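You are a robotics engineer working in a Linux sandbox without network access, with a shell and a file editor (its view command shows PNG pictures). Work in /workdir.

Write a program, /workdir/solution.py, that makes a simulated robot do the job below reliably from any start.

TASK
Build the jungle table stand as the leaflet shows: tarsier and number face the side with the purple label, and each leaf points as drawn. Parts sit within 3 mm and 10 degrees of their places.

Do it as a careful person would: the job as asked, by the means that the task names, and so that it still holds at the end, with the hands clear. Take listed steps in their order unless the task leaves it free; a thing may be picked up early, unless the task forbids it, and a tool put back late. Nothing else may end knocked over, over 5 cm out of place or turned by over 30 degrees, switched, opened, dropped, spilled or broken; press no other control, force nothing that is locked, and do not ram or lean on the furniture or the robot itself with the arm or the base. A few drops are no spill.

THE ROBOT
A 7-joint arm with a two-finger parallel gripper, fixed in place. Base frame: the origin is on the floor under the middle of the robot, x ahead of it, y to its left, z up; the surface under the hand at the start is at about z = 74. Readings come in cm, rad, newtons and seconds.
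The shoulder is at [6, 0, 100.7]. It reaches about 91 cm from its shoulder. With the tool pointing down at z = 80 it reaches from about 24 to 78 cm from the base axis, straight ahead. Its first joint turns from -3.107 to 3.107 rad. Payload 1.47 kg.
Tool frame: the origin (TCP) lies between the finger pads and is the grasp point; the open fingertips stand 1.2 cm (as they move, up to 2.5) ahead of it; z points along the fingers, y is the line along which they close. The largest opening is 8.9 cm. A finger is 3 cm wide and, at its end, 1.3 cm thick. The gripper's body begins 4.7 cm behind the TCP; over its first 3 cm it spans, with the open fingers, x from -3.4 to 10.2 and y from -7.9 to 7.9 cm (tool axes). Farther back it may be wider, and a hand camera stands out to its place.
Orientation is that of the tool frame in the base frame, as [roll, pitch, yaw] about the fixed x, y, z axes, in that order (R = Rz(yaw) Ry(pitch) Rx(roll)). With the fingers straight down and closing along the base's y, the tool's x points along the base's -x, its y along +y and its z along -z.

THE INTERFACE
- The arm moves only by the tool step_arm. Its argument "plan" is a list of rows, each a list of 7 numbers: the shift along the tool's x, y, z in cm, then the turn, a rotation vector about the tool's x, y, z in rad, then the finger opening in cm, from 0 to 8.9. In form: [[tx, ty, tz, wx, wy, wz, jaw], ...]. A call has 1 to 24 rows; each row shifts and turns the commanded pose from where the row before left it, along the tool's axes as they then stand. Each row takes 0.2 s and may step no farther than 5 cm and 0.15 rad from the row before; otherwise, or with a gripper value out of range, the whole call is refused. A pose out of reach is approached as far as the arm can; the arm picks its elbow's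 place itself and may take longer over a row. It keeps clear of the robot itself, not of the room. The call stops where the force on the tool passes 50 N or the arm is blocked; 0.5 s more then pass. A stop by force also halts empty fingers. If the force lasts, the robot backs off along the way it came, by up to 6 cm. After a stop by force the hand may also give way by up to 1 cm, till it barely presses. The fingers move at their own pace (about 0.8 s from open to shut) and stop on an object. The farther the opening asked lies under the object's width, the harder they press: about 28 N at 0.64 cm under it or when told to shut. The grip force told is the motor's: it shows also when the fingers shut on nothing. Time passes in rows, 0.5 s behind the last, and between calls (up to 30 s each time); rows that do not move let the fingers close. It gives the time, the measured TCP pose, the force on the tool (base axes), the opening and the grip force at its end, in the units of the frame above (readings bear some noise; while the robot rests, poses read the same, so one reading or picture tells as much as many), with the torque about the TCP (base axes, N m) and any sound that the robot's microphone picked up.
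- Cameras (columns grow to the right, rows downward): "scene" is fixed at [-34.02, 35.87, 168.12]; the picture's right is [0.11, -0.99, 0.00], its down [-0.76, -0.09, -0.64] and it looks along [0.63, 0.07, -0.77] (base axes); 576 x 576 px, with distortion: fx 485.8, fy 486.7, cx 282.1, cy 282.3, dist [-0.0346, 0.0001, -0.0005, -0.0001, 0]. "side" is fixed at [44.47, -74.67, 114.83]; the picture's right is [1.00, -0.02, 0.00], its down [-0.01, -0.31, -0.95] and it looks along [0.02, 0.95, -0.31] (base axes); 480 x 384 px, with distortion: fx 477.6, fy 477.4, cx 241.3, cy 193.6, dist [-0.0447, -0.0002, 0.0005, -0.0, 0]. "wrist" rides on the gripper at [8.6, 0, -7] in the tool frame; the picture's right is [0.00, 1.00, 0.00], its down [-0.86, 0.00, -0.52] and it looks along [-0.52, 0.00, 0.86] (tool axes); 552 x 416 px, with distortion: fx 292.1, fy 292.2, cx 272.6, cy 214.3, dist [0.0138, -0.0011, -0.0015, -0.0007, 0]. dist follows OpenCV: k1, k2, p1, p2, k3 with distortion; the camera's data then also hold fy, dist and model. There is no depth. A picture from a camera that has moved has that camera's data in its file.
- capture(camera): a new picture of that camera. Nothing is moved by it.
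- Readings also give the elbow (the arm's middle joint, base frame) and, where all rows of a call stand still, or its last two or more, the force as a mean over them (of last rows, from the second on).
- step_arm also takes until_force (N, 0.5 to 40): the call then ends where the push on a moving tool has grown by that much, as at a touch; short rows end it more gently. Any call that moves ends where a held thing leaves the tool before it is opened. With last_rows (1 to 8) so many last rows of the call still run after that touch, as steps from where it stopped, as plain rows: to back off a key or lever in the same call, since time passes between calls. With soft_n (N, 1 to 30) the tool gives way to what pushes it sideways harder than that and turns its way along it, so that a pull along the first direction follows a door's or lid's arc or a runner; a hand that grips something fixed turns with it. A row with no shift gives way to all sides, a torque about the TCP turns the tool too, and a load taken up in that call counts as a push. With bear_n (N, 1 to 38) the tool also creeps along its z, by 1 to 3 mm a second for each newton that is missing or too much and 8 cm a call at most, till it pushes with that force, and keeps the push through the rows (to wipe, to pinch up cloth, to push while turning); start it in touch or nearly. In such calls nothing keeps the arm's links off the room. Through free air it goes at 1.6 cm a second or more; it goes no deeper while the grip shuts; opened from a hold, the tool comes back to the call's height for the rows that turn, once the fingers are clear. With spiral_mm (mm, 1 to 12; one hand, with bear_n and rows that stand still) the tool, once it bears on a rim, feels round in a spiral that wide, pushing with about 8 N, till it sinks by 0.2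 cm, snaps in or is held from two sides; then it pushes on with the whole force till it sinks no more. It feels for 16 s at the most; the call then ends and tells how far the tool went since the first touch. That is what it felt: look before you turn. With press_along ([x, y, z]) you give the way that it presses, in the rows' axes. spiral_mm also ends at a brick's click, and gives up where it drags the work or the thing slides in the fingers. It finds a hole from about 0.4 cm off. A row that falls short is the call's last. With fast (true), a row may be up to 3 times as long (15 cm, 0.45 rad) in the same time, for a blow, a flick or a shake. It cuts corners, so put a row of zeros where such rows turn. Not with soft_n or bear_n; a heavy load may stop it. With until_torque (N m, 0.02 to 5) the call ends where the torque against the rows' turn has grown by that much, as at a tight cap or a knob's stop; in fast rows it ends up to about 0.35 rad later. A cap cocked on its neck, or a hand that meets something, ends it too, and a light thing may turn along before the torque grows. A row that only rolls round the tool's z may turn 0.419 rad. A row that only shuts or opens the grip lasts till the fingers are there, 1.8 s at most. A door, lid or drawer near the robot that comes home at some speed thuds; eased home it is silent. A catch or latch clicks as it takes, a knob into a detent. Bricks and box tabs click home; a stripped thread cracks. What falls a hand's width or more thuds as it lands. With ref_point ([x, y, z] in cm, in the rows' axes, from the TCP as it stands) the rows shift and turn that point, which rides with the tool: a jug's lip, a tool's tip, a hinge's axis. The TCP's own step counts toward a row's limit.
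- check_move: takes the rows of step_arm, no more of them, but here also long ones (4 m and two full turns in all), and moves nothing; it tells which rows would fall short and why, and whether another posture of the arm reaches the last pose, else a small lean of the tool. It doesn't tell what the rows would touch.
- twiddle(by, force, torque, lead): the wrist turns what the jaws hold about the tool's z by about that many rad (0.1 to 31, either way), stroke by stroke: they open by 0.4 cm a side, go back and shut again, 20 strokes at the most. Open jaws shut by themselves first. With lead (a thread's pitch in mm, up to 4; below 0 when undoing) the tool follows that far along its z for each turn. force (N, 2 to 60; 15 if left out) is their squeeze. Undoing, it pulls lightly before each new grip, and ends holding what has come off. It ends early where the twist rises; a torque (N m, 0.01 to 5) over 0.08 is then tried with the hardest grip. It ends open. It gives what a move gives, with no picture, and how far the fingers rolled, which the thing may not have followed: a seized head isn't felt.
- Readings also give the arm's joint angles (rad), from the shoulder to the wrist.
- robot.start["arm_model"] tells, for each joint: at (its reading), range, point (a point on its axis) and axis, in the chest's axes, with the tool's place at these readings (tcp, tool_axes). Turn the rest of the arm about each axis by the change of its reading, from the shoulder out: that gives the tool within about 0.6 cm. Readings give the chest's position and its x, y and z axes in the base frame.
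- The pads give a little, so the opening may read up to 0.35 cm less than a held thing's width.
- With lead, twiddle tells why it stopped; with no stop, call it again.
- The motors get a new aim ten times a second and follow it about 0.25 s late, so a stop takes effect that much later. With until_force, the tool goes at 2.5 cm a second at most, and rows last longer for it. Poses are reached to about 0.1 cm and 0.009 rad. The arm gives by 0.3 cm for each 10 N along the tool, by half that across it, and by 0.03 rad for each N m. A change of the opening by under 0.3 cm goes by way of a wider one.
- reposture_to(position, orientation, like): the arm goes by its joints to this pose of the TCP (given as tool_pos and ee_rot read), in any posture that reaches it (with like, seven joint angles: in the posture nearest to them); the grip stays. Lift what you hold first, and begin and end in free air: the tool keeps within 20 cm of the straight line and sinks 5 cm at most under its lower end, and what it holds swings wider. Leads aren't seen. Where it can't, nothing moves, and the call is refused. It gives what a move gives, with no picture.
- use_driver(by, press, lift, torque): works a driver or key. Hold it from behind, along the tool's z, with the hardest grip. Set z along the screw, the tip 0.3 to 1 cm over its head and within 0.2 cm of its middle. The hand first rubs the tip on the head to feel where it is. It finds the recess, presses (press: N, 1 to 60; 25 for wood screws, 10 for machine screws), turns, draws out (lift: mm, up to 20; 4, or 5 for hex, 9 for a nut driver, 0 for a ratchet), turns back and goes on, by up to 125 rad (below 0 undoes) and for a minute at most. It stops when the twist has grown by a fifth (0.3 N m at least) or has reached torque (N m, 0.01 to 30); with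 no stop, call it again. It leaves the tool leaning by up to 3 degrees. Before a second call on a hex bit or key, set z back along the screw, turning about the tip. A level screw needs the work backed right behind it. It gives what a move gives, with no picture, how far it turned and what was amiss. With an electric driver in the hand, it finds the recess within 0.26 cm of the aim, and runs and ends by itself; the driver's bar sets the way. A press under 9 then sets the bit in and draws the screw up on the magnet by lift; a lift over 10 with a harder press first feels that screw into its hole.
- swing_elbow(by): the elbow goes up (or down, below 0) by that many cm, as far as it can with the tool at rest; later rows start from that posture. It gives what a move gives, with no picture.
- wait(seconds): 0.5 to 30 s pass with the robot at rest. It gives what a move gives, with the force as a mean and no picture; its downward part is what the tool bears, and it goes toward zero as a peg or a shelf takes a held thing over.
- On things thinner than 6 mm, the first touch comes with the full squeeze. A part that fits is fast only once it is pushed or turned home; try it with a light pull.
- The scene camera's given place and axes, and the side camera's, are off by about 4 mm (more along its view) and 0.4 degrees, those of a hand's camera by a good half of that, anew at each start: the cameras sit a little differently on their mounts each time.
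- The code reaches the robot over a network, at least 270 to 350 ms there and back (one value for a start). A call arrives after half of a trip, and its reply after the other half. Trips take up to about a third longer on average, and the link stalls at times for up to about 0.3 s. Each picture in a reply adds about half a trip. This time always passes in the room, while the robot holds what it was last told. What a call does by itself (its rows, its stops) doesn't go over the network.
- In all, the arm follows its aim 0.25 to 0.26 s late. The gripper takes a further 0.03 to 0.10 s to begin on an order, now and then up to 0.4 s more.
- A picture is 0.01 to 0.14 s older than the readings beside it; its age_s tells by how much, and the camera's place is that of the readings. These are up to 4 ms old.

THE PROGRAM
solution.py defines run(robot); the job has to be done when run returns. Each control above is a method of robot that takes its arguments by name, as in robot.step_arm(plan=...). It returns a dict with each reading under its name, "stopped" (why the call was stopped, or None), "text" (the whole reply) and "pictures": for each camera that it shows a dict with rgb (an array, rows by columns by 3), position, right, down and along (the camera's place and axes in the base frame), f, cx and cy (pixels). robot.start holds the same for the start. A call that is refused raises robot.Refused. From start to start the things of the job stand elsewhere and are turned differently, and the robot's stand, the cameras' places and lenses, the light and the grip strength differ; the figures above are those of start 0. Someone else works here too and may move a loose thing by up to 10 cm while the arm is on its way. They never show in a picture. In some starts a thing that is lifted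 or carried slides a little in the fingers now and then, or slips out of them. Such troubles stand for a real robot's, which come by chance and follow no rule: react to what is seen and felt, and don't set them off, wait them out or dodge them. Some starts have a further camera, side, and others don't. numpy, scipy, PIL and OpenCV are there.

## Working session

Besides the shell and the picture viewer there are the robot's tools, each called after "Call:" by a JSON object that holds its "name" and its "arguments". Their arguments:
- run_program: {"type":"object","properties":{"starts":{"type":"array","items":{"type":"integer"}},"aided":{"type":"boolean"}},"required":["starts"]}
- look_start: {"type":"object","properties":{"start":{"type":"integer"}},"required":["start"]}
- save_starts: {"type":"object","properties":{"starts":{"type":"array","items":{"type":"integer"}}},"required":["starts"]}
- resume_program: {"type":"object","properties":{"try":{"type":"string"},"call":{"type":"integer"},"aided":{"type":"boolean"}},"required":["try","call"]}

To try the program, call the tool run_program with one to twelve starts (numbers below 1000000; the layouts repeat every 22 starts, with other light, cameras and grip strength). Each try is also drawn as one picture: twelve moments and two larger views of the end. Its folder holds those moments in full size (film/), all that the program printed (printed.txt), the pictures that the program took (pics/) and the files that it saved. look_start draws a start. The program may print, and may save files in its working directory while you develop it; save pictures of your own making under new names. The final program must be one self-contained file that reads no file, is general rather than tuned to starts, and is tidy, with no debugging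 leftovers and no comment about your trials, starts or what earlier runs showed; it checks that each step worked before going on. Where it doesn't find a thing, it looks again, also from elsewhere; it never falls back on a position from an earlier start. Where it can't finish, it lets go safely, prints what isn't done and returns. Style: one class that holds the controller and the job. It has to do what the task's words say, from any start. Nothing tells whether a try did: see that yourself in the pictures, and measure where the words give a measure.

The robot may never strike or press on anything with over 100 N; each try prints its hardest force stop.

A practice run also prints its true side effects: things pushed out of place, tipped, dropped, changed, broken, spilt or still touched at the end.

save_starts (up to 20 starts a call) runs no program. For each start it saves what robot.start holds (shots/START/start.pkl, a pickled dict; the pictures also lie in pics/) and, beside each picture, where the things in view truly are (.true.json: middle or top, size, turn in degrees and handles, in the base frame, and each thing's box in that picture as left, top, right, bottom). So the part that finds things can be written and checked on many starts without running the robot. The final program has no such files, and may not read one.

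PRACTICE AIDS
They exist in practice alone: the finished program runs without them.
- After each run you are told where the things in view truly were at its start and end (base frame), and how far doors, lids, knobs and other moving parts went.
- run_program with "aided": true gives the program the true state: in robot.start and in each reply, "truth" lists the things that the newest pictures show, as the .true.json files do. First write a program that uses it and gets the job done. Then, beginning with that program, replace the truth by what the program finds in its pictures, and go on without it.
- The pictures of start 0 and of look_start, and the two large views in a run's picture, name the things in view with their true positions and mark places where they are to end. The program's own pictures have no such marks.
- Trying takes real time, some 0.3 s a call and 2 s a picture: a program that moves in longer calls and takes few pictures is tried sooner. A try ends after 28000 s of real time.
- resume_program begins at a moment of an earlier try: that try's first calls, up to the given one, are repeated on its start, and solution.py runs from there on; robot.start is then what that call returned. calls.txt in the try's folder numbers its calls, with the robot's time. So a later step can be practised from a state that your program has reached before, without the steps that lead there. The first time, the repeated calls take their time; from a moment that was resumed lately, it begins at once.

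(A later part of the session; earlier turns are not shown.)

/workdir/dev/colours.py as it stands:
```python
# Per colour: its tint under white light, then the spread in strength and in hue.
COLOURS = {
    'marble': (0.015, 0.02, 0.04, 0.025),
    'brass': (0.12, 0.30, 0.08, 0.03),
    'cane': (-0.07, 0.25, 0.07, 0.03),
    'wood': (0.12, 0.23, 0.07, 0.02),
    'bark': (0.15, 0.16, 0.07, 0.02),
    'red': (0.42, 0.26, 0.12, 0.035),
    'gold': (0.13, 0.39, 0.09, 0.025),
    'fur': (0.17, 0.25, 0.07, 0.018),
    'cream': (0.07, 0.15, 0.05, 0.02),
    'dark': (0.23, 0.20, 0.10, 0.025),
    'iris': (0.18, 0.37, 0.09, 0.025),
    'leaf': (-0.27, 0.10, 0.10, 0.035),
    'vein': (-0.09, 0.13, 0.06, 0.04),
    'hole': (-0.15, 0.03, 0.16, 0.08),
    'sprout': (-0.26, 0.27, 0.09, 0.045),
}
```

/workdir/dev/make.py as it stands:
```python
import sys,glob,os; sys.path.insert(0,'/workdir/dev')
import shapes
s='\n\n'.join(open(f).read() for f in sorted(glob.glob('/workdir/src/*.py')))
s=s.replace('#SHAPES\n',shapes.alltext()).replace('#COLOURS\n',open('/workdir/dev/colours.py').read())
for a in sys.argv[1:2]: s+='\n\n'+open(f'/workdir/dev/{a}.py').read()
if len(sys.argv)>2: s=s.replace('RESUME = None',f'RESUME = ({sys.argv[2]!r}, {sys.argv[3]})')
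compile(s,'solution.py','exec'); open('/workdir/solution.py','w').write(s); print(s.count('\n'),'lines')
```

```bash
cd /workdir; cat src/d_plan.py; cat dev/tr.sh; df -h /workdir | tail -1; du -sh runs
```

```text
# ---------------------------------------------------------------- room for the hand and the arm

SHOULDER = np.array([6.0, 0.0, 100.7])
UPPER_ARM, FOREARM, STRETCH = 29.8, 35.1, 64.6
WIDE = 8.9
FINGERS_DOWN = turn(x=np.pi)
CAMERA = shift(8.6, 0, -7) @ turn(y=-0.5435) @ turn(z=np.pi / 2)


def fingertip(gap):
    """How far the fingers reach beyond the tool's origin."""
    return np.sqrt(5.5 ** 2 - (gap / 2 - 0.85) ** 2) - 3


@lru_cache(None)
def hand_boxes(gap):
    """The hand as boxes in the tool frame, each by two far corners. The first six are the fingers."""
    tip, y = fingertip(gap), gap / 2
    finger = np.array([[[-1.55, y, tip - 2.5], [1.55, y + 1.35, tip]],
                       [[-1.55, y, tip - 4.6], [1.55, y + 2.0, tip - 2.5]],
                       [[-1.9, y - 0.3, -10], [1.9, y + 3.5, tip - 4.6]]])
    return np.vstack([finger, np.sort(finger * [1, -1, 1], axis=1),
                      [[[-3.5, -3.9, -15], [3.5, 3.9, -4.7]], [[6.3, -2.7, -11.5], [11.5, 2.7, -5.2]],
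                       [[3.0, -2.0, -15], [9.0, 2.0, -9]], [[-4.8, -4.8, -30], [4.8, 4.8, -13]]]])


@lru_cache(None)
def gripping_boxes(width):
    """The same for a grip, with all the room that the fingers sweep as they close and open."""
    both = np.concatenate([hand_boxes(opening(width)), hand_boxes(width)], 1)
    return np.stack([both.min(1), both.max(1)], 1)


@lru_cache(None)
def finger_shape(gap):
    return build([('hand', box(*corners.T.ravel())) for corners in hand_boxes(gap)[:6]])


def lowest(tools, boxes):
    """How low each box of the hand comes at these tool poses."""
    slopes = tools[..., None, 2, :3]
    return np.minimum(boxes[..., 0, :] * slopes, boxes[..., 1, :] * slopes) @ np.ones(3) + tools[..., None, 2, 3]


def bearing(point):
    return np.arctan2(point[1] - SHOULDER[1], point[0] - SHOULDER[0])


def to_polar(pose):
    """A tool pose as bearing, distance, height, two leans and its roll from the bearing."""
    way = bearing(pose[:3, 3])
    local = turn(z=-way) @ pose
    lean = unit(np.cross(-UP, local[:3, 2])) * np.arccos(np.clip(-local[2, 2], -1, 1))
    roll = heading(turn(*-lean) @ local @ FINGERS_DOWN)
    return np.array([way, np.linalg.norm((pose[:3, 3] - SHOULDER)[:2]), pose[2, 3], *lean[:2], roll])


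def from_polar(way, distance, height, lean_x, lean_y, roll):
    return (shift(*SHOULDER[:2], height) @ turn(z=way) @ shift(distance)
            @ turn(lean_x, lean_y) @ turn(z=roll) @ FINGERS_DOWN)


def arm_for(tools):
    """Where elbow and wrist are, from the shoulder, with the elbow up; and whether the arm can stand so."""
    def dot(a, b):
        return (a * b).sum(-1, keepdims=True)

    side, axis, place = tools[..., :3, 0], tools[..., :3, 2], tools[..., :3, 3] - SHOULDER
    back = place - 24.7 * axis
    sideways = unit(np.cross(UP, back))
    out = level = unit(np.cross(axis, sideways))
    for _ in range(2):
        wrist = back - 7.6 * out
        span = np.sqrt(dot(wrist, wrist))
        ahead = ((UPPER_ARM ** 2 - FOREARM ** 2 + span ** 2) / (2 * span)).clip(-UPPER_ARM, UPPER_ARM)
        elbow = unit(wrist) * ahead + unit(np.cross(wrist, sideways)) * np.sqrt(UPPER_ARM ** 2 - ahead ** 2)
        across = unit(wrist - elbow) - axis * dot(unit(wrist - elbow), axis)
        out = unit(across + level * (0.4 - dot(across, level)).clip(0))
    roll = np.arccos(np.minimum(dot(side, out), dot(side, level)).clip(-1, 1))[..., 0]
    nearest = np.min([np.linalg.norm(point[..., :2], axis=-1) for point in (place - 3 * side, place + 11 * side, back)], 0)
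    span = span[..., 0]
    return Record(elbow=elbow, wrist=wrist, back=back, span=span, roll=roll, bend=dot(across, level)[..., 0],
                  can=(span > 19) & (span < STRETCH) & (roll < 2.8) & (nearest > 15))


def joints_for(pose):
    """Roughly the joint angles, with the elbow up, for a tool that leans straight outward."""
    arm = arm_for(pose)
    way, _, _, _, lean, roll = to_polar(pose)
    links = carry(turn(z=-way), [arm.elbow, arm.wrist - arm.elbow])
    upper, fore = np.arctan2(links[:, 0], links[:, 2])
    return np.array([way, upper - 0.177, 0, fore - upper + 0.4, 0, np.pi - fore - 0.223 + lean, -roll])


def within_reach(poses):
    """The poses, drawn in toward the shoulder where the arm would not reach them."""
    poses = np.array(poses)
    out, up = np.split(arm_for(poses).wrist, [2], axis=-1)
    excess = np.linalg.norm(out, axis=-1, keepdims=True) - np.sqrt(((STRETCH + 0.1) ** 2 - up ** 2).clip(0))
    poses[..., :2, 3] -= unit(out) * excess.clip(0)
    return poses


def arc(start, goal, pace):
    """Poses on an arc round the shoulder, along which the wrist never rolls through its stop."""
    here = to_polar(start)
    change = to_polar(goal) - here
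    length = np.linalg.norm([change[0] * (here[1] + max(change[1], 0)), change[1], change[2]])
    angle = abs(change[0] + change[5]) + np.linalg.norm(change[3:5]) + abs(change[0]) / 2
    count = int(max(length / pace, angle / 0.14)) + 1
    return within_reach([from_polar(*here + change * k / count) for k in range(count + 1)])


def rows_for(start, poses, jaw, pace):
    """Rows of step_arm that lead through the poses in straight lines."""
    rows = []
    for goal in poses:
        change = np.r_[(goal - start)[:3, 3], rotation_of(goal @ inverse(start))]
        count = int(max(np.linalg.norm(change[:3]) / pace, np.linalg.norm(change[3:]) / 0.145)) + 1
        for _ in range(count):
            end = nudge(start, change / count, start[:3, 3])
            step = inverse(start) @ end
            rows.append(Record(numbers=np.r_[step[:3, 3], rotation_of(step), jaw].tolist(), end=end))
            start = end
    return rows


def clearance(tools, boxes, cloud):
    """How near the hand or the forearm comes to any of the points, at any of the tool poses."""
    arm, least = arm_for(tools), 4.0
    for tool, elbow, wrist, back in zip(tools, arm.elbow, arm.wrist, arm.back):
        x, y, z = local = tool[:3, :3].T @ (cloud - tool[:3, 3]).T
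        local = local[:, (np.abs(x - 1) < 15) & (np.abs(y) < 12) & (np.abs(z + 10) < 24)]
        outside = np.maximum(boxes[:, 0, :, None] - local, local - boxes[:, 1, :, None]).clip(0)
        least = min(least, np.sqrt((outside ** 2).sum(1).min(initial=16)))
        high = cloud[cloud[:, 2] > SHOULDER[2] + min(wrist[2], back[2]) - 11] - SHOULDER
        for start, end in ((elbow, wrist), (wrist, back)):
            share = ((high - start) @ (end - start) / np.sum((end - start) ** 2)).clip(0, 1)
            least = min(least, np.linalg.norm(high - start - np.outer(share, end - start), axis=1).min(initial=20) - 7.5)
        if least <= 0:
            break
    return least


def headroom(tool, boxes, cloud):
    """The least clearance on the way straight up from a pose."""
    return clearance(within_reach([raised(tool, lift) for lift in (0, 2, 4.5, 8, 13)]), boxes, cloud)


def bowed(path, share):
    """The path, bent to one side by a share of its length."""
    aside = share * np.cross(UP, (path[-1] - path[0])[:3, 3])
    return np.array([shift(*aside * np.sin(np.pi * k / (len(path) - 1))) @ pose for k, pose in enumerate(path)])


def dipped(path, boxes, cloud, floor, end):
    """The path, lowered toward a floor wherever that leaves room. Its last pose stays above the end."""
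    drops = np.zeros(len(path))
    for k, pose in enumerate(path):
        for drop in np.arange(lowest(pose, boxes).min() - floor, 0, -1.5)[::-1]:
            if clearance(raised(pose, -drop)[None], boxes, cloud) < 2.2:
                break
            drops[k] = drop
    drops[-1] = min(drops[-1], (path[-1] - end)[2, 3])
    steps_away = np.abs(np.subtract.outer(*[np.arange(len(path))] * 2))
    return np.array([raised(pose, -drop) for pose, drop in zip(path, (drops + 4 * (steps_away - 1).clip(0)).min(1))])


def lookouts(point, near, floor):
    """Tool poses that have the point in the middle of the picture, with their costs and directions of view."""
    poses, costs = [], []
    for lean, roll, back in product(np.radians([0, 20, 40, 55, 70]), np.radians(range(-150, 151, 30)), (0, 3, 6, 10, 15, 21)):
        turned = turn(z=bearing(point)) @ turn(y=-lean) @ turn(z=roll) @ FINGERS_DOWN
        poses.append(shift(*point - carry(turned @ CAMERA, UP * (near + back))) @ turned)
        costs.append(lean + 0.12 * back + 0.12 * abs(roll))
    poses, costs = np.array(poses), np.array(costs)
    arm, sights = arm_for(poses), (poses @ CAMERA)[:, :3, 2]
    can = arm.can & (arm.span < STRETCH - 1.5) & (lowest(poses, hand_boxes(WIDE)).min(1) > floor)
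    return poses[can], (costs + 4 * (sights[:, 2] + 0.88).clip(0) + 2 * (-sights[:, 2] - 0.88).clip(0))[can], sights[can]


def screened(point, sights, cloud):
    """Whether something stands before a point, along each direction of view."""
    near = cloud[np.linalg.norm(cloud - point, axis=1) < 25] - point
    before = -sights @ near.T
    return ((before > 4.5) & ((near ** 2).sum(1) - before ** 2 < 1.2 ** 2)).any(1)


# ---------------------------------------------------------------- grips

def hold(height, width, depth, axes, cost=0.0, span=0.0, y=0.0):
    """A place to grip: its height on the part's axis, its width, how far past it the tips should go,
    the headings of the closing line in degrees, and how far it spreads to both sides."""
    return Record(place=shift(0, y, height), width=width, depth=depth, axes=np.radians(axes), cost=cost, span=span)


LYING = 0.7  # A part that is tilted more than this counts as lying.

# The places where the fingers square a part up as they close.
SQUARE, FACES, SIDES = range(0, 360, 90), (90, 270), (0, 180)
HOLDS = {
    'plinth': [hold(3.0, 0.95, 0.6, SQUARE, y=1.2)],
    'cane': [hold(6.5, 1.0, 1.15, SQUARE)],
    'stump': [hold(3.15, 1.0, 0.65, SQUARE)],
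    'body': [hold(4.95, 1.0, 0.65, SQUARE)],
    'head': [hold(4.55, 0.6, 0.42, FACES, 0, 1.3), hold(2.2, 5.7, 1.0, SIDES, 3)],
    'ear': [hold(1.5, 1.25, 0.7, FACES)],
    'flower': [hold(2.1, 2.8, 0.9, range(30, 360, 60))],
    'leaf': [hold(0.65, 2.7, 0.5, FACES), hold(0.65, 2.7, 0.5, (70, 110, 250, 290), 1)],
    'sign': [hold(5.6, 0.8, 1.0, FACES), hold(5.3, 4.8, 0.8, SIDES, 3)],
    'crown': [hold(5.0, 3.7, 1.2, range(45, 360, 90))],
}


def grip_set(rows):
    """Grips as arrays, from rows of (the tool's pose on the part, width, cost)."""
    poses, widths, costs = (np.array(column) for column in zip(*rows))
    return Record(pose=poses, width=widths, cost=costs, boxes=np.array([gripping_boxes(w) for w in widths.round(2)]))


def opening(width):
    return round(min(width + 1.2, WIDE), 1)


@lru_cache(None)
def fine_rows(kind):
    """The grips on a standing part's holds in which the fingers touch it nowhere else."""
    rows = []
    for place in HOLDS[kind]:
        for axis, pitch in product(place.axes, np.radians(range(-70, 71, 10))):
            frame = place.place @ turn(z=axis + np.pi / 2) @ FINGERS_DOWN @ turn(y=pitch)
            x, y, z = carry(inverse(frame), skin_of(kind)).T
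            for aside in (0.0,) if place.span else (0.0, -0.55, 0.55, -1.1, 1.1):
                in_the_way = (np.abs(y) > place.width / 2 + 0.08) & (np.abs(x - aside) < 1.7)
                deepest = min(place.depth, z[in_the_way].min(initial=9) - 0.12, z.min() + 6.5)
                for depth in np.arange(deepest, 0.2 + place.span * abs(np.sin(pitch)), -0.25):
                    cost = place.cost + 0.6 * abs(aside) + 2 * (1 - depth / place.depth) + 1.5 * abs(pitch)
                    rows.append((frame @ shift(aside, 0, depth - fingertip(place.width)), place.width, cost))
    return rows


def pinches(skin, frame, pace):
    """The ways to pinch a set of points with the fingers turned as in a frame: their places, widths and costs.

    Both contacts must lie well inside the pads and face each other, and the way down must be free.
    """
    x, y, z = carry(inverse(frame), skin).T
    up, plane = frame[2, :3], np.c_[x, z]
    aside, tip = (grid.reshape(-1, 1) for grid in np.meshgrid(
        np.arange(x.min() - 1, x.max() + 1, pace), np.arange(z.min() + 0.5, z.min() + 6.5, min(pace, 0.4))))
    under = (np.abs(x - aside) < 1.8) & (z < tip + 0.2)
    height = frame[2, 3] + (aside * up[0] + tip * up[2])[:, 0] - 1.55 * abs(up[0])
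    some = under.any(1) & (height > skin[:, 2].min())
    aside, tip, under = aside[some], tip[some], under[some]
    low, high = np.where(under, y, 9).min(1, keepdims=True), np.where(under, y, -9).max(1, keepdims=True)
    width, centre = (high - low)[:, 0], (high + low) / 2
    blocked = np.any([(np.abs(x - lift * up[0] - aside) < 1.8) & (z - lift * up[2] < tip + 0.2)
                      & (np.abs(y - lift * up[1] - centre) > (high - low) / 2 + 0.3) for lift in (0.7, 1.5, 3, 5)], (0, 2))
    short = np.where(under, np.abs(y - np.array([low, high])), 9)
    inside = (np.minimum(1.55 - np.abs(x - aside), tip - z) - 7 * short).max(2).min(0).clip(0.01, 1.2)
    weights = np.exp(-short / 0.07)
    weights /= weights.sum(2, keepdims=True)
    contacts = weights @ plane
    spreads = np.sqrt((weights @ (plane ** 2).sum(1) - (contacts ** 2).sum(2)).clip(0))
    skew = (np.linalg.norm(contacts[0] - contacts[1], axis=1) - spreads.sum(0)).clip(0) / width.clip(0.1)
    lever = np.linalg.norm(contacts.mean(0), axis=1)
    cost = 0.7 + 0.6 / inside ** 2 + 0.16 * lever / inside + 6 * skew + 0.1 * width
    good = (inside > 0.25) & (skew < 0.3) & (width > 0.7) & (width < 7.5) & ~blocked
    return zip(np.c_[aside, centre, tip - fingertip(width.clip(max=WIDE))[:, None]][good], width[good], cost[good])


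def rough_rows(part):
    """Grips on a part, however it lies, that close along a level line or a nearly level axis of the part."""
    skin, lead = carry(part.pose, skin_of(part.kind)), part.pose[:2, 2 if tilt_of(part.pose) > LYING else 0]
    lines = [(np.arctan2(lead[1], lead[0]) + way, 0) for way in np.radians(range(0, 180, 15))]
    lines += [(np.arctan2(x, -y), np.arcsin(z)) for x, y, z in part.pose[:3, :3].T if 0.1 < abs(z) < 0.55]
    rows = []
    for (way, slope), pitch in product(lines, np.radians(range(-80, 81, 10))):
        frame = shift(*middle_of(part)) @ turn(z=way) @ FINGERS_DOWN @ turn(x=-slope) @ turn(y=pitch)
        for (place, width, cost), flip in product(pinches(skin, frame, shape_of(part.kind).radius / 6), spins(2)):
            rows.append((inverse(part.pose) @ frame @ shift(*place) @ flip, width, cost))
    return rows


def pressing_rows(part):
    """The ways to set the closed fingertips on top of a part."""
    skin, middle, rows = carry(part.pose, skin_of(part.kind)), middle_of(part), []
    steps = np.linspace(-0.7, 0.7, 9) * shape_of(part.kind).radius
    for x, y, way in product(steps, steps, np.radians(range(0, 360, 30))):
        frame = shift(x, y) @ shift(*middle) @ turn(z=way) @ FINGERS_DOWN
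        local = carry(inverse(frame), skin)
        under = local[(np.abs(local[:, :2]) < [1.55, 1.35]).all(1)]
        if len(under) > 12:
            touch = under[under[:, 2].argmin()]
            cost = touch[2] + 0.15 * np.hypot(x, y) + 0.5 * np.linalg.norm(touch[:2]) + 3
            rows.append((inverse(part.pose) @ frame @ shift(z=touch[2] - fingertip(0)), 0.0, cost))
    return rows


def judge(grips, pose, floor, cloud):
    """What each grip costs on a part at this pose: a quick share for all, and a slow one on demand."""
    tools = pose @ grips.pose
    low, lean = lowest(tools, grips.boxes) - floor, np.arccos(np.clip(-tools[:, 2, 2], -1, 1))
    tips, rest = np.minimum(low[:, 0], low[:, 3]), low[:, [2, 5, 6, 7, 8, 9]].min(1)
    cost = np.where((tips > 0.1) & (rest > 1.6) & (lean < 1.5), lean ** 2 + 0.8 * (1 - tips).clip(0), np.inf)
    free = np.isfinite(cost)
    arm, above = arm_for(tools[free]), arm_for(raised(tools[free], 4))
    strain = (0.15 * (above.span - 60).clip(0) + 0.1 * arm.roll + 1.5 * (arm.roll - 2.4).clip(0)
              + 5 * (0.25 - arm.bend).clip(0))
    cost[free] += np.where(arm.can & above.can, strain, np.inf)
    near = cloud[np.linalg.norm((cloud - pose[:3, 3])[:, :2], axis=1) < 45]

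    @lru_cache(None)
    def crowding(k):
        least = headroom(tools[k], grips.boxes[k], near)
        return 1.5 * max(1.6 - least, 0) ** 2 if least > 0.25 else np.inf

    return Record(pose=pose, cost=cost, crowding=crowding)


def snags(grips, pose, clutter):
    """How many of the points would lie under or between the fingers in each grip."""
    counts = []
    for tool, width in zip(pose @ grips.pose, grips.width):
        x, y, z = carry(inverse(tool), clutter).T
        counts.append(np.sum((np.abs(x) < 1.7) & (np.abs(y) < opening(width) / 2 + 1.5) & (z < fingertip(width) + 0.1)))
    return np.array(counts)


ANYWHERE = Record(pose=None, cost=0, crowding=lambda k: 0)


def best_grip(grips, source, goals, limit=np.inf):
    """The cheapest grip that suits both the place where a part is and one of the places to go to."""
    costs = np.array([grips.cost + source.cost + goal.cost for goal in goals] or [grips.cost + np.inf]).T
    best = None
    for k in np.argsort(costs.min(1))[:4000]:
        if costs[k].min() >= limit:
            break
        for g in np.argsort(costs[k])[:8]:
            cost = costs[k, g] + source.crowding(k)
            if cost < limit and cost + goals[g].crowding(k) < limit:
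                limit = cost + goals[g].crowding(k)
                best = Record(pose=grips.pose[k], width=grips.width[k], cost=limit, goal=goals[g].pose)
    return best
#!/bin/bash
# brief trace: only the unusual lines
for r in "$@"; do for f in /workdir/runs/$r/trace.txt; do echo "## $f"; python3 - $f <<'P'
import sys,re
for l in open(sys.argv[1]):
    l=l.rstrip()
    m=re.search(r'press left (\S+)',l)
    if m and float(m[1])<.22: continue
    m=re.search(r'measured \w+ (\S+).*tilt (\d+)',l)
    if m and float(m[1])>.64 and int(m[2])<36: continue
    m=re.search(r'held \[(.*?)\] \[(.*?)\] m(\S+) \| .* m(\S+)',l)
    if m and float(m[3])>.38 and float(m[4])-float(m[3])<.07 and max(abs(float(x)) for x in m[1].split())<.2: continue
    m=re.search(r'check \[(.*?)\] \[(.*?)\] m(\S+) True True',l)
    if m and float(m[3])>.42 and max(abs(float(x)) for x in m[1].split())<.2: continue
    m=re.search(r'stand \[(.*?)\] \[.*?\] m(\S+)',l)
    if m and float(m[2])>.36 and max(abs(float(x)) for x in m[1].split())<.15: continue
    m=re.search(r'load (\S+) (\S+)',l)
    if m and abs(float(m[1]))<1.8 and float(m[2])<.06: continue
    if re.search(r'=====| route |\] gap |  seat |\] grip |\] mount |\] front .* 2 $|changed by as much|\] parts ',l): continue
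    print(l[:150])
P
done; done
/dev/vda        252G  4.2G   78G   6% /
2.7G	runs
```

```bash
cd /workdir; cp -r src v/src_034; python3 dev/make.py dbg
```

```text
2112 lines
```

Call:
{"name": "run_program", "arguments": {"starts": [220,221,222,223,224,225,226,227,228,229,230], "aided": false}}

```text
start 220: the program ran to its end; ended at 1363 s after 579 calls; force stops 0; side effects: none; picture: runs/034_start220/film.png
truly, at the start (base frame, cm): marble plinth middle [43.5, 24.2, 75.8], turned -152.0 degrees; bamboo cane middle [39.6, 39.2, 77.9], turned 154.0 degrees; bamboo cane middle [31.8, 63.6, 78.4], turned -45.0 degrees; bamboo cane middle [61.1, 54.6, 77.9], turned 102.0 degrees; bamboo cane middle [26.7, 28.3, 77.9], turned 130.0 degrees; bamboo cane middle [43.2, 46.8, 77.9], turned 39.0 degrees; bamboo leaf middle [11.4, 45.6, 75.3], turned 84.0 degrees; bamboo leaf middle [19.3, 54.2, 75.9], turned -45.0 degrees; bamboo leaf middle [17.3, 72.9, 74.6], turned 123.0 degrees; leaf crown middle [20.4, 41.3, 77.6], turned 20.0 degrees; number sign middle [53.7, 47.0, 77.8], turned -1.0 degrees; tree stump middle [66.4, 6.6, 76.4], turned 41.0 degrees; tarsier body middle [59.1, 16.3, 77.3], turned 56.0 degrees; tarsier head middle [74.8, 12.0, 76.9], turned -139.0 degrees; tarsier ear middle [65.4, 45.4, 75.5], turned 101.0 degrees; tarsier ear middle [72.8, 6.3, 76.0], turned -159.0 degrees
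truly, at the end (base frame, cm): marble plinth middle [43.5, 24.2, 75.8], turned -152.0 degrees; bamboo cane middle [51.5, 26.3, 80.1], turned 118.0 degrees; bamboo cane middle [51.5, 26.3, 92.9], turned -61.0 degrees; bamboo cane middle [37.3, 18.7, 86.5], turned -62.0 degrees; bamboo cane middle [37.4, 18.7, 80.1], turned -152.0 degrees; bamboo cane middle [51.5, 26.3, 86.5], turned 28.0 degrees; bamboo leaf middle [54.4, 27.8, 82.8], turned 28.0 degrees; bamboo leaf middle [34.5, 17.1, 82.8], turned -151.0 degrees; bamboo leaf middle [53.1, 23.5, 89.2], turned -62.0 degrees; leaf crown middle [51.5, 26.4, 97.3], turned 29.0 degrees; number sign middle [37.3, 18.7, 91.6], turned 29.0 degrees; tree stump middle [44.0, 23.2, 78.1], turned 28.0 degrees; tarsier body middle [44.3, 22.7, 81.4], turned -152.0 degrees; tarsier head middle [44.0, 23.2, 85.2], turned -153.0 degrees; tarsier ear middle [45.3, 23.8, 88.3], turned -152.0 degrees; tarsier ear middle [42.7, 22.5, 88.3], turned -152.0 degrees
right leaf: the leaf has left the fingers
right leaf: the fingers did not close on the leaf as they should
top left cane: the cane has left the fingers
The stand is built.
END 17 1362.3 147 cpu 181 wall 1634

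start 221: the program ran to its end; ended at 1096 s after 489 calls; force stops 0; side effects: none; picture: runs/034_start221/film.png
truly, at the start (base frame, cm): marble plinth middle [40.6, -4.5, 75.8], turned -3.0 degrees; bamboo cane middle [60.5, 37.4, 77.9], turned -93.0 degrees; bamboo cane middle [65.1, -5.9, 77.9], turned 87.0 degrees; bamboo cane middle [54.8, 39.5, 77.9], turned 5.0 degrees; bamboo cane middle [52.2, -20.0, 77.9], turned 137.0 degrees; bamboo cane middle [49.8, -15.0, 77.9], turned -68.0 degrees; bamboo leaf middle [51.2, 24.2, 76.0], turned -117.0 degrees; bamboo leaf middle [42.0, 24.7, 75.9], turned -90.0 degrees; bamboo leaf middle [34.0, 24.7, 75.9], turned -90.0 degrees; leaf crown middle [48.5, 9.0, 77.6], turned -154.0 degrees; number sign middle [69.4, -24.9, 77.8], turned -32.0 degrees; tree stump middle [51.1, -35.0, 76.4], turned 159.0 degrees; tarsier body middle [69.5, -48.0, 76.8], turned -87.0 degrees; tarsier head middle [59.4, -18.6, 76.4], turned -14.0 degrees; tarsier ear middle [71.2, -13.8, 75.5], turned -116.0 degrees; tarsier ear middle [45.6, -19.5, 75.5], turned -5.0 degrees
truly, at the end (base frame, cm): marble plinth middle [40.5, -4.5, 75.8], turned -3.0 degrees; bamboo cane middle [32.7, -2.1, 92.9], turned -93.0 degrees; bamboo cane middle [32.7, -2.1, 86.5], turned 87.0 degrees; bamboo cane middle [48.6, -2.9, 86.5], turned -3.0 degrees; bamboo cane middle [48.6, -2.9, 80.1], turned 177.0 degrees; bamboo cane middle [32.6, -2.1, 80.1], turned 177.0 degrees; bamboo leaf middle [32.9, 1.2, 89.2], turned 87.0 degrees; bamboo leaf middle [29.4, -1.9, 82.8], turned 177.0 degrees; bamboo leaf middle [51.9, -3.0, 82.8], turned -3.0 degrees; leaf crown middle [32.7, -2.0, 97.3], turned 178.0 degrees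; number sign middle [48.6, -2.8, 91.6], turned -3.0 degrees; tree stump middle [40.6, -3.3, 78.1], turned 177.0 degrees; tarsier body middle [40.6, -2.8, 81.4], turned -2.0 degrees; tarsier head middle [40.5, -3.3, 85.2], turned -2.0 degrees; tarsier ear middle [41.9, -3.3, 88.3], turned -2.0 degrees; tarsier ear middle [39.1, -3.2, 88.3], turned -2.0 degrees
The stand is built.
END 17 1095.9 124 cpu 154 wall 1501

start 222: the program ran to its end; ended at 1112 s after 497 calls; force stops 0; side effects: none; picture: runs/034_start222/film.png
truly, at the start (base frame, cm): marble plinth middle [48.2, 2.1, 75.8], turned -101.0 degrees; bamboo cane middle [52.7, 22.9, 78.4], turned -2.0 degrees; bamboo cane middle [50.2, 27.9, 78.4], turned -154.0 degrees; bamboo cane middle [60.0, 9.8, 77.9], turned -133.0 degrees; bamboo cane middle [61.1, 1.6, 77.9], turned -132.0 degrees; bamboo cane middle [39.6, 27.9, 78.4], turned 33.0 degrees; bamboo leaf middle [65.2, 48.9, 74.6], turned -77.0 degrees; bamboo leaf middle [46.9, 39.0, 75.7], turned -176.0 degrees; bamboo leaf middle [34.2, 37.1, 75.4], turned -44.0 degrees; leaf crown middle [61.3, 25.1, 77.6], turned -123.0 degrees; number sign middle [41.1, -36.2, 78.3], turned -157.0 degrees; tree stump middle [40.5, -49.3, 75.9], turned 168.0 degrees; tarsier body middle [67.2, -10.7, 76.8], turned -142.0 degrees; tarsier head middle [76.3, -9.7, 76.4], turned 160.0 degrees; tarsier ear middle [34.0, -4.4, 75.5], turned 83.0 degrees; tarsier ear middle [65.9, -49.2, 75.5], turned -79.0 degrees
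truly, at the end (base frame, cm): marble plinth middle [48.2, 2.1, 75.8], turned -101.0 degrees; bamboo cane middle [51.7, 9.5, 86.5], turned -101.0 degrees; bamboo cane middle [48.7, -6.2, 86.5], turned 169.0 degrees; bamboo cane middle [48.7, -6.2, 80.1], turned 79.0 degrees; bamboo cane middle [51.7, 9.5, 80.1], turned -11.0 degrees; bamboo cane middle [51.7, 9.5, 92.9], turned -11.0 degrees; bamboo leaf middle [54.9, 8.9, 89.2], turned -11.0 degrees; bamboo leaf middle [52.3, 12.7, 82.8], turned 79.0 degrees; bamboo leaf middle [48.1, -9.4, 82.8], turned -101.0 degrees; leaf crown middle [51.7, 9.6, 97.3], turned -101.0 degrees; number sign middle [48.7, -6.2, 91.6], turned -101.0 degrees; tree stump middle [49.4, 1.8, 78.1], turned 169.0 degrees; tarsier body middle [49.9, 1.7, 81.4], turned -101.0 degrees; tarsier head middle [49.3, 1.8, 85.2], turned -101.0 degrees; tarsier ear middle [49.7, 3.1, 88.3], turned -101.0 degrees; tarsier ear middle [49.1, 0.3, 88.3], turned -102.0 degrees
The stand is built.
END 17 1111.9 124 cpu 135 wall 1472

start 223: the program ran to its end; ended at 1262 s after 554 calls; force stops 0; side effects: none; picture: runs/034_start223/film.png
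truly, at the start (base frame, cm): marble plinth middle [42.0, -3.1, 75.8], turned -11.0 degrees; bamboo cane middle [63.2, 46.0, 77.9], turned -171.0 degrees; bamboo cane middle [52.9, 25.2, 78.4], turned -167.0 degrees; bamboo cane middle [60.8, -0.7, 77.9], turned 59.0 degrees; bamboo cane middle [75.6, 0.5, 77.9], turned 127.0 degrees; bamboo cane middle [41.8, 20.5, 78.4], turned -7.0 degrees; bamboo leaf middle [52.3, 38.2, 75.5], turned 156.0 degrees; bamboo leaf middle [50.2, 19.4, 75.9], turned -177.0 degrees; bamboo leaf middle [32.3, 26.5, 75.3], turned -118.0 degrees; leaf crown middle [34.6, 15.0, 77.1], turned -43.0 degrees; number sign middle [64.7, -27.4, 77.8], turned 115.0 degrees; tree stump middle [50.1, -15.7, 76.4], turned -8.0 degrees; tarsier body middle [66.6, -9.0, 76.8], turned 38.0 degrees; tarsier head middle [45.7, -33.5, 76.9], turned 82.0 degrees; tarsier ear middle [28.2, -43.8, 74.9], turned -94.0 degrees; tarsier ear middle [27.5, -35.6, 75.5], turned -178.0 degrees
truly, at the end (base frame, cm): marble plinth middle [42.0, -3.1, 75.8], turned -11.0 degrees; bamboo cane middle [34.5, 0.5, 92.9], turned 168.0 degrees; bamboo cane middle [34.5, 0.5, 86.5], turned 168.0 degrees; bamboo cane middle [34.5, 0.5, 80.1], turned 168.0 degrees; bamboo cane middle [50.2, -2.7, 86.5], turned 168.0 degrees; bamboo cane middle [50.2, -2.7, 80.1], turned -11.0 degrees; bamboo leaf middle [53.4, -3.3, 82.8], turned -11.0 degrees; bamboo leaf middle [35.2, 3.7, 89.2], turned 78.0 degrees; bamboo leaf middle [31.3, 1.1, 82.8], turned 169.0 degrees; leaf crown middle [34.5, 0.5, 97.3], turned -102.0 degrees; number sign middle [50.2, -2.7, 91.6], turned 168.0 degrees; tree stump middle [42.2, -1.9, 78.1], turned -11.0 degrees; tarsier body middle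 [42.3, -1.4, 81.4], turned -12.0 degrees; tarsier head middle [42.2, -2.0, 85.2], turned -11.0 degrees; tarsier ear middle [40.8, -1.7, 88.3], turned -12.0 degrees; tarsier ear middle [43.7, -2.2, 88.3], turned -12.0 degrees
The stand is built.
END 17 1262.0 135 cpu 182 wall 1604

start 224: the program ran to its end; ended at 1030 s after 464 calls; force stops 0; side effects: none; picture: runs/034_start224/film.png
truly, at the start (base frame, cm): marble plinth middle [46.4, -2.1, 75.8], turned -88.0 degrees; bamboo cane middle [42.8, 35.0, 78.4], turned -8.0 degrees; bamboo cane middle [62.7, 48.3, 77.9], turned -49.0 degrees; bamboo cane middle [39.2, 22.7, 78.4], turned -135.0 degrees; bamboo cane middle [48.8, 35.3, 78.4], turned -96.0 degrees; bamboo cane middle [26.6, 14.3, 77.9], turned -25.0 degrees; bamboo leaf middle [47.2, 22.9, 75.1], turned -144.0 degrees; bamboo leaf middle [59.0, 3.8, 74.6], turned -84.0 degrees; bamboo leaf middle [34.0, 29.7, 75.9], turned -90.0 degrees; leaf crown middle [32.7, 5.9, 77.1], turned 84.0 degrees; number sign middle [42.2, -35.1, 78.3], turned -91.0 degrees; tree stump middle [70.7, -21.2, 75.9], turned 80.0 degrees; tarsier body middle [34.0, -8.6, 76.8], turned 19.0 degrees; tarsier head middle [58.8, -7.0, 76.4], turned 141.0 degrees; tarsier ear middle [36.8, -14.9, 75.5], turned 154.0 degrees; tarsier ear middle [50.0, -25.6, 76.0], turned -30.0 degrees
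truly, at the end (base frame, cm): marble plinth middle [46.4, -2.1, 75.8], turned -88.0 degrees; bamboo cane middle [48.2, 5.9, 86.5], turned -88.0 degrees; bamboo cane middle [48.3, 5.8, 92.9], turned -88.0 degrees; bamboo cane middle [48.7, -10.1, 80.1], turned 92.0 degrees; bamboo cane middle [48.7, -10.1, 86.5], turned -178.0 degrees; bamboo cane middle [48.2, 5.9, 80.1], turned 2.0 degrees; bamboo leaf middle [48.8, -13.4, 82.8], turned -88.0 degrees; bamboo leaf middle [48.1, 9.1, 82.8], turned 92.0 degrees; bamboo leaf middle [51.5, 6.0, 89.2], turned 2.0 degrees; leaf crown middle [48.3, 5.8, 97.3], turned 92.0 degrees; number sign middle [48.7, -10.2, 91.6], turned -88.0 degrees; tree stump middle [47.6, -2.1, 78.1], turned 92.0 degrees; tarsier body middle [48.1, -2.1, 81.4], turned -88.0 degrees; tarsier head middle [47.5, -2.2, 85.2], turned -87.0 degrees; tarsier ear middle [47.5, -0.8, 88.3], turned -87.0 degrees; tarsier ear middle [47.7, -3.7, 88.3], turned -88.0 degrees
The stand is built.
END 17 1029.8 118 cpu 124 wall 1299

start 225: the program ran to its end; ended at 1202 s after 519 calls; force stops 0; side effects: none; picture: runs/034_start225/film.png
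truly, at the start (base frame, cm): marble plinth middle [38.5, 33.6, 75.8], turned -45.0 degrees; bamboo cane middle [14.3, 54.4, 78.4], turned -179.0 degrees; bamboo cane middle [21.4, 65.7, 78.4], turned 168.0 degrees; bamboo cane middle [53.4, 34.0, 77.9], turned 8.0 degrees; bamboo cane middle [46.2, 49.0, 77.9], turned -83.0 degrees; bamboo cane middle [-1.2, 46.9, 77.9], turned 108.0 degrees; bamboo leaf middle [30.0, 55.0, 75.1], turned -57.0 degrees; bamboo leaf middle [13.5, 74.1, 74.6], turned 56.0 degrees; bamboo leaf middle [6.6, 48.6, 75.9], turned -45.0 degrees; leaf crown middle [20.2, 47.9, 77.6], turned 57.0 degrees; number sign middle [60.0, 3.4, 78.3], turned -76.0 degrees; tree stump middle [33.0, 17.6, 75.9], turned -74.0 degrees; tarsier body middle [82.8, 8.7, 76.8], turned 63.0 degrees; tarsier head middle [70.1, 18.8, 76.9], turned -17.0 degrees; tarsier ear middle [56.4, 22.0, 76.0], turned 127.0 degrees; tarsier ear middle [42.3, 42.4, 75.5], turned 170.0 degrees
truly, at the end (base frame, cm): marble plinth middle [38.5, 33.6, 75.8], turned -45.0 degrees; bamboo cane middle [34.3, 40.7, 86.5], turned 135.0 degrees; bamboo cane middle [45.6, 29.4, 86.5], turned 135.0 degrees; bamboo cane middle [34.3, 40.7, 80.1], turned 135.0 degrees; bamboo cane middle [45.6, 29.4, 80.1], turned -135.0 degrees; bamboo cane middle [34.3, 40.7, 92.9], turned 45.0 degrees; bamboo leaf middle [32.0, 43.0, 82.8], turned 135.0 degrees; bamboo leaf middle [47.9, 27.1, 82.8], turned -45.0 degrees; bamboo leaf middle [36.6, 43.0, 89.2], turned 45.0 degrees; leaf crown middle [34.3, 40.7, 97.3], turned 45.0 degrees; number sign middle [45.6, 29.4, 91.6], turned -45.0 degrees; tree stump middle [39.4, 34.4, 78.1], turned -45.0 degrees; tarsier body middle [39.7,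 34.8, 81.4], turned -45.0 degrees; tarsier head middle [39.3, 34.4, 85.2], turned -44.0 degrees; tarsier ear middle [40.4, 33.4, 88.3], turned -45.0 degrees; tarsier ear middle [38.3, 35.4, 88.3], turned -44.0 degrees
The stand is built.
END 17 1201.9 129 cpu 158 wall 1541

start 226: the program ran to its end; ended at 1188 s after 534 calls; force stops 0; side effects: none; picture: runs/034_start226/film.png
truly, at the start (base frame, cm): marble plinth middle [38.9, 36.3, 75.8], turned -55.0 degrees; bamboo cane middle [12.2, 61.9, 78.4], turned 97.0 degrees; bamboo cane middle [40.5, 53.6, 77.9], turned -152.0 degrees; bamboo cane middle [24.4, 26.7, 77.9], turned -33.0 degrees; bamboo cane middle [51.3, 39.7, 77.9], turned -159.0 degrees; bamboo cane middle [19.4, 60.0, 78.4], turned -87.0 degrees; bamboo leaf middle [13.1, 71.2, 75.0], turned -60.0 degrees; bamboo leaf middle [12.2, 54.2, 75.9], turned -45.0 degrees; bamboo leaf middle [6.6, 48.6, 75.9], turned -45.0 degrees; leaf crown middle [22.5, 45.3, 77.6], turned -131.0 degrees; number sign middle [77.8, 26.2, 77.8], turned 78.0 degrees; tree stump middle [78.1, -2.8, 75.9], turned 154.0 degrees; tarsier body middle [61.6, 7.5, 77.3], turned -36.0 degrees; tarsier head middle [69.7, 45.2, 76.4], turned 32.0 degrees; tarsier ear middle [58.4, 54.5, 75.5], turned -167.0 degrees; tarsier ear middle [60.5, 22.1, 76.0], turned 176.0 degrees
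truly, at the end (base frame, cm): marble plinth middle [38.9, 36.3, 75.8], turned -55.0 degrees; bamboo cane middle [36.0, 44.1, 92.9], turned 35.0 degrees; bamboo cane middle [36.0, 44.1, 86.5], turned -145.0 degrees; bamboo cane middle [45.1, 30.9, 80.1], turned -145.0 degrees; bamboo cane middle [36.0, 44.1, 80.1], turned -55.0 degrees; bamboo cane middle [45.1, 31.0, 86.5], turned -145.0 degrees; bamboo leaf middle [47.0, 28.3, 82.8], turned -55.0 degrees; bamboo leaf middle [38.7, 46.0, 89.2], turned 35.0 degrees; bamboo leaf middle [34.1, 46.7, 82.8], turned 125.0 degrees; leaf crown middle [36.0, 44.1, 97.3], turned -145.0 degrees; number sign middle [45.1, 31.0, 91.6], turned 125.0 degrees; tree stump middle [39.8, 37.0, 78.1], turned 125.0 degrees; tarsier body middle [40.2, 37.4, 81.4], turned -55.0 degrees; tarsier head middle [39.8, 37.0, 85.2], turned -55.0 degrees; tarsier ear middle [40.6, 35.8, 88.3], turned -54.0 degrees; tarsier ear middle [39.0, 38.2, 88.3], turned -56.0 degrees
The stand is built.
END 17 1188.0 132 cpu 147 wall 1588

start 227: the program ran to its end; ended at 1198 s after 528 calls; force stops 0; side effects: none; picture: runs/034_start227/film.png
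truly, at the start (base frame, cm): marble plinth middle [45.8, -9.3, 75.8], turned -90.0 degrees; bamboo cane middle [31.3, 16.5, 78.4], turned -76.0 degrees; bamboo cane middle [56.7, -10.9, 77.9], turned 132.0 degrees; bamboo cane middle [53.2, 15.0, 78.4], turned -144.0 degrees; bamboo cane middle [62.1, 0.3, 77.9], turned 11.0 degrees; bamboo cane middle [33.5, 25.8, 78.4], turned 77.0 degrees; bamboo leaf middle [44.4, 10.3, 75.3], turned -99.0 degrees; bamboo leaf middle [48.2, 27.7, 75.5], turned 84.0 degrees; bamboo leaf middle [60.2, 39.7, 74.6], turned 20.0 degrees; leaf crown middle [32.4, -19.1, 77.1], turned 101.0 degrees; number sign middle [55.4, -41.5, 78.3], turned -164.0 degrees; tree stump middle [56.5, -19.5, 75.9], turned -68.0 degrees; tarsier body middle [47.8, -42.6, 77.3], turned -172.0 degrees; tarsier head middle [71.4, -39.9, 76.4], turned 120.0 degrees; tarsier ear middle [51.5, -29.8, 76.0], turned -11.0 degrees; tarsier ear middle [59.3, -4.1, 75.5], turned -137.0 degrees
truly, at the end (base frame, cm): marble plinth middle [45.8, -9.3, 75.8], turned -90.0 degrees; bamboo cane middle [47.8, -17.4, 86.5], turned -90.0 degrees; bamboo cane middle [47.9, -1.4, 80.1], turned -91.0 degrees; bamboo cane middle [47.9, -1.3, 86.5], turned 179.0 degrees; bamboo cane middle [47.8, -17.4, 80.1], turned -90.0 degrees; bamboo cane middle [47.9, -1.3, 92.9], turned 0.0 degrees; bamboo leaf middle [47.9, 1.9, 82.8], turned 89.0 degrees; bamboo leaf middle [47.8, -20.6, 82.8], turned -90.0 degrees; bamboo leaf middle [51.1, -1.4, 89.2], turned -1.0 degrees; leaf crown middle [47.9, -1.3, 97.3], turned 90.0 degrees; number sign middle [47.8, -17.4, 91.6], turned 90.0 degrees; tree stump middle [47.0, -9.3, 78.1], turned -90.0 degrees; tarsier body middle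 [47.5, -9.3, 81.4], turned -90.0 degrees; tarsier head middle [46.9, -9.4, 85.2], turned -90.0 degrees; tarsier ear middle [47.0, -10.8, 88.3], turned -90.0 degrees; tarsier ear middle [47.0, -7.9, 88.3], turned -91.0 degrees
The stand is built.
END 17 1198.1 132 cpu 165 wall 1591

start 228: the program ran to its end; ended at 1217 s after 553 calls; force stops 0; side effects: none; picture: runs/034_start228/film.png
truly, at the start (base frame, cm): marble plinth middle [45.8, 38.6, 75.8], turned -143.0 degrees; bamboo cane middle [13.3, 80.2, 77.9], turned 148.0 degrees; bamboo cane middle [24.5, 46.0, 78.4], turned 178.0 degrees; bamboo cane middle [38.6, 48.2, 77.9], turned -105.0 degrees; bamboo cane middle [23.8, 54.4, 78.4], turned -45.0 degrees; bamboo cane middle [27.3, 18.8, 77.9], turned -69.0 degrees; bamboo leaf middle [17.9, 59.9, 75.9], turned -45.0 degrees; bamboo leaf middle [12.2, 54.2, 75.9], turned -45.0 degrees; bamboo leaf middle [6.6, 48.6, 75.9], turned -45.0 degrees; leaf crown middle [12.0, 38.7, 77.6], turned 96.0 degrees; number sign middle [64.1, 50.2, 77.8], turned -162.0 degrees; tree stump middle [29.8, 28.8, 75.9], turned -96.0 degrees; tarsier body middle [69.3, 29.6, 76.8], turned 78.0 degrees; tarsier head middle [54.0, 12.8, 76.9], turned 60.0 degrees; tarsier ear middle [47.5, 3.6, 76.0], turned -173.0 degrees; tarsier ear middle [46.3, 24.8, 75.5], turned -35.0 degrees
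truly, at the end (base frame, cm): marble plinth middle [45.7, 38.6, 75.8], turned -143.0 degrees; bamboo cane middle [53.4, 41.7, 92.9], turned 37.0 degrees; bamboo cane middle [40.5, 32.2, 80.1], turned -143.0 degrees; bamboo cane middle [53.4, 41.7, 80.1], turned -144.0 degrees; bamboo cane middle [40.5, 32.2, 86.5], turned -54.0 degrees; bamboo cane middle [53.4, 41.7, 86.5], turned -53.0 degrees; bamboo leaf middle [56.0, 43.6, 82.8], turned 36.0 degrees; bamboo leaf middle [37.9, 30.2, 82.8], turned -143.0 degrees; bamboo leaf middle [55.3, 39.1, 89.2], turned -53.0 degrees; leaf crown middle [53.3, 41.7, 97.3], turned 126.0 degrees; number sign middle [40.6, 32.1, 91.6], turned -143.0 degrees; tree stump middle [46.4, 37.6, 78.1], turned -143.0 degrees; tarsier body middle [46.8, 37.2, 81.4], turned -143.0 degrees; tarsier head middle [46.4, 37.6, 85.2], turned -143.0 degrees; tarsier ear middle [45.2, 36.7, 88.3], turned -144.0 degrees; tarsier ear middle [47.6, 38.4, 88.3], turned -143.0 degrees
crown: the crown sits badly in the fingers
The stand is built.
END 17 1216.9 138 cpu 152 wall 1552

start 229: the program ran to its end; ended at 1233 s after 567 calls; force stops 0; side effects: none; picture: runs/034_start229/film.png
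truly, at the start (base frame, cm): marble plinth middle [44.3, 32.2, 75.8], turned -45.0 degrees; bamboo cane middle [33.1, 44.6, 78.4], turned 122.0 degrees; bamboo cane middle [24.2, 80.1, 77.9], turned -9.0 degrees; bamboo cane middle [44.7, 46.2, 77.9], turned 114.0 degrees; bamboo cane middle [32.3, 30.7, 77.9], turned 119.0 degrees; bamboo cane middle [60.1, 45.6, 77.9], turned 93.0 degrees; bamboo leaf middle [39.9, 55.4, 75.7], turned -16.0 degrees; bamboo leaf middle [24.8, 60.3, 75.9], turned -83.0 degrees; bamboo leaf middle [16.0, 70.3, 74.6], turned 147.0 degrees; leaf crown middle [17.5, 43.7, 77.6], turned -51.0 degrees; number sign middle [72.3, 10.5, 78.3], turned 32.0 degrees; tree stump middle [38.7, 21.1, 75.9], turned 179.0 degrees; tarsier body middle [68.9, 50.2, 76.8], turned -32.0 degrees; tarsier head middle [82.1, 35.3, 76.4], turned 101.0 degrees; tarsier ear middle [64.2, 41.9, 75.5], turned 92.0 degrees; tarsier ear middle [56.0, 10.2, 76.0], turned 125.0 degrees
truly, at the end (base frame, cm): marble plinth middle [44.3, 32.2, 75.8], turned -45.0 degrees; bamboo cane middle [51.4, 28.0, 80.1], turned 45.0 degrees; bamboo cane middle [40.2, 39.3, 92.9], turned -45.0 degrees; bamboo cane middle [40.1, 39.3, 86.5], turned 135.0 degrees; bamboo cane middle [40.1, 39.3, 80.1], turned 134.0 degrees; bamboo cane middle [51.4, 28.0, 86.5], turned 135.0 degrees; bamboo leaf middle [37.9, 41.7, 82.8], turned 134.0 degrees; bamboo leaf middle [42.5, 41.6, 89.2], turned 45.0 degrees; bamboo leaf middle [53.7, 25.7, 82.8], turned -45.0 degrees; leaf crown middle [40.2, 39.3, 97.3], turned -45.0 degrees; number sign middle [51.4, 28.0, 91.6], turned -45.0 degrees; tree stump middle [45.2, 33.1, 78.1], turned -135.0 degrees; tarsier body middle [45.6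, 33.4, 81.4], turned -45.0 degrees; tarsier head middle [45.2, 33.0, 85.2], turned -45.0 degrees; tarsier ear middle [44.2, 34.1, 88.3], turned -45.0 degrees; tarsier ear middle [46.3, 32.0, 88.3], turned -45.0 degrees
The stand is built.
END 17 1232.7 140 cpu 163 wall 1514

start 230: the program ran to its end; ended at 1257 s after 569 calls; force stops 0; side effects: none; picture: runs/034_start230/film.png
truly, at the start (base frame, cm): marble plinth middle [40.7, 1.8, 75.8], turned -117.0 degrees; bamboo cane middle [55.2, 34.7, 78.4], turned -177.0 degrees; bamboo cane middle [46.6, 26.4, 78.4], turned 34.0 degrees; bamboo cane middle [55.5, 11.5, 77.9], turned -40.0 degrees; bamboo cane middle [65.4, 10.1, 77.9], turned -173.0 degrees; bamboo cane middle [36.6, 30.2, 78.4], turned -20.0 degrees; bamboo leaf middle [50.0, 34.7, 75.9], turned -90.0 degrees; bamboo leaf middle [41.5, 35.3, 75.1], turned 178.0 degrees; bamboo leaf middle [54.1, 49.3, 74.6], turned 26.0 degrees; leaf crown middle [27.6, 25.1, 77.1], turned 38.0 degrees; number sign middle [52.6, -34.4, 78.3], turned 56.0 degrees; tree stump middle [56.3, -7.1, 75.9], turned 161.0 degrees; tarsier body middle [33.5, -32.6, 77.3], turned 58.0 degrees; tarsier head middle [43.5, -42.0, 76.4], turned 55.0 degrees; tarsier ear middle [65.8, -5.5, 75.5], turned -51.0 degrees; tarsier ear middle [35.9, -15.7, 76.0], turned -5.0 degrees
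truly, at the end (base frame, cm): marble plinth middle [40.7, 1.8, 75.8], turned -117.0 degrees; bamboo cane middle [46.0, 8.1, 92.9], turned 153.0 degrees; bamboo cane middle [38.8, -6.2, 80.1], turned -117.0 degrees; bamboo cane middle [46.1, 8.0, 80.1], turned -27.0 degrees; bamboo cane middle [46.0, 8.0, 86.5], turned 153.0 degrees; bamboo cane middle [38.9, -6.2, 86.5], turned -117.0 degrees; bamboo leaf middle [47.5, 11.0, 82.8], turned 63.0 degrees; bamboo leaf middle [49.0, 6.6, 89.2], turned -27.0 degrees; bamboo leaf middle [37.4, -9.2, 82.8], turned -117.0 degrees; leaf crown middle [46.1, 8.1, 97.3], turned -26.0 degrees; number sign middle [38.9, -6.3, 91.6], turned -117.0 degrees; tree stump middle [41.7, 1.3, 78.1], turned 154.0 degrees; tarsier body middle [42.2, 1.1, 81.4], turned -116.0 degrees; tarsier head middle [41.7, 1.3, 85.2], turned -117.0 degrees; tarsier ear middle [42.4, 2.6, 88.3], turned -117.0 degrees; tarsier ear middle [41.1, 0.0, 88.3], turned -116.0 degrees
right ear: the ear is not where it was
The stand is built.
END 17 1256.7 139 cpu 183 wall 1661
```

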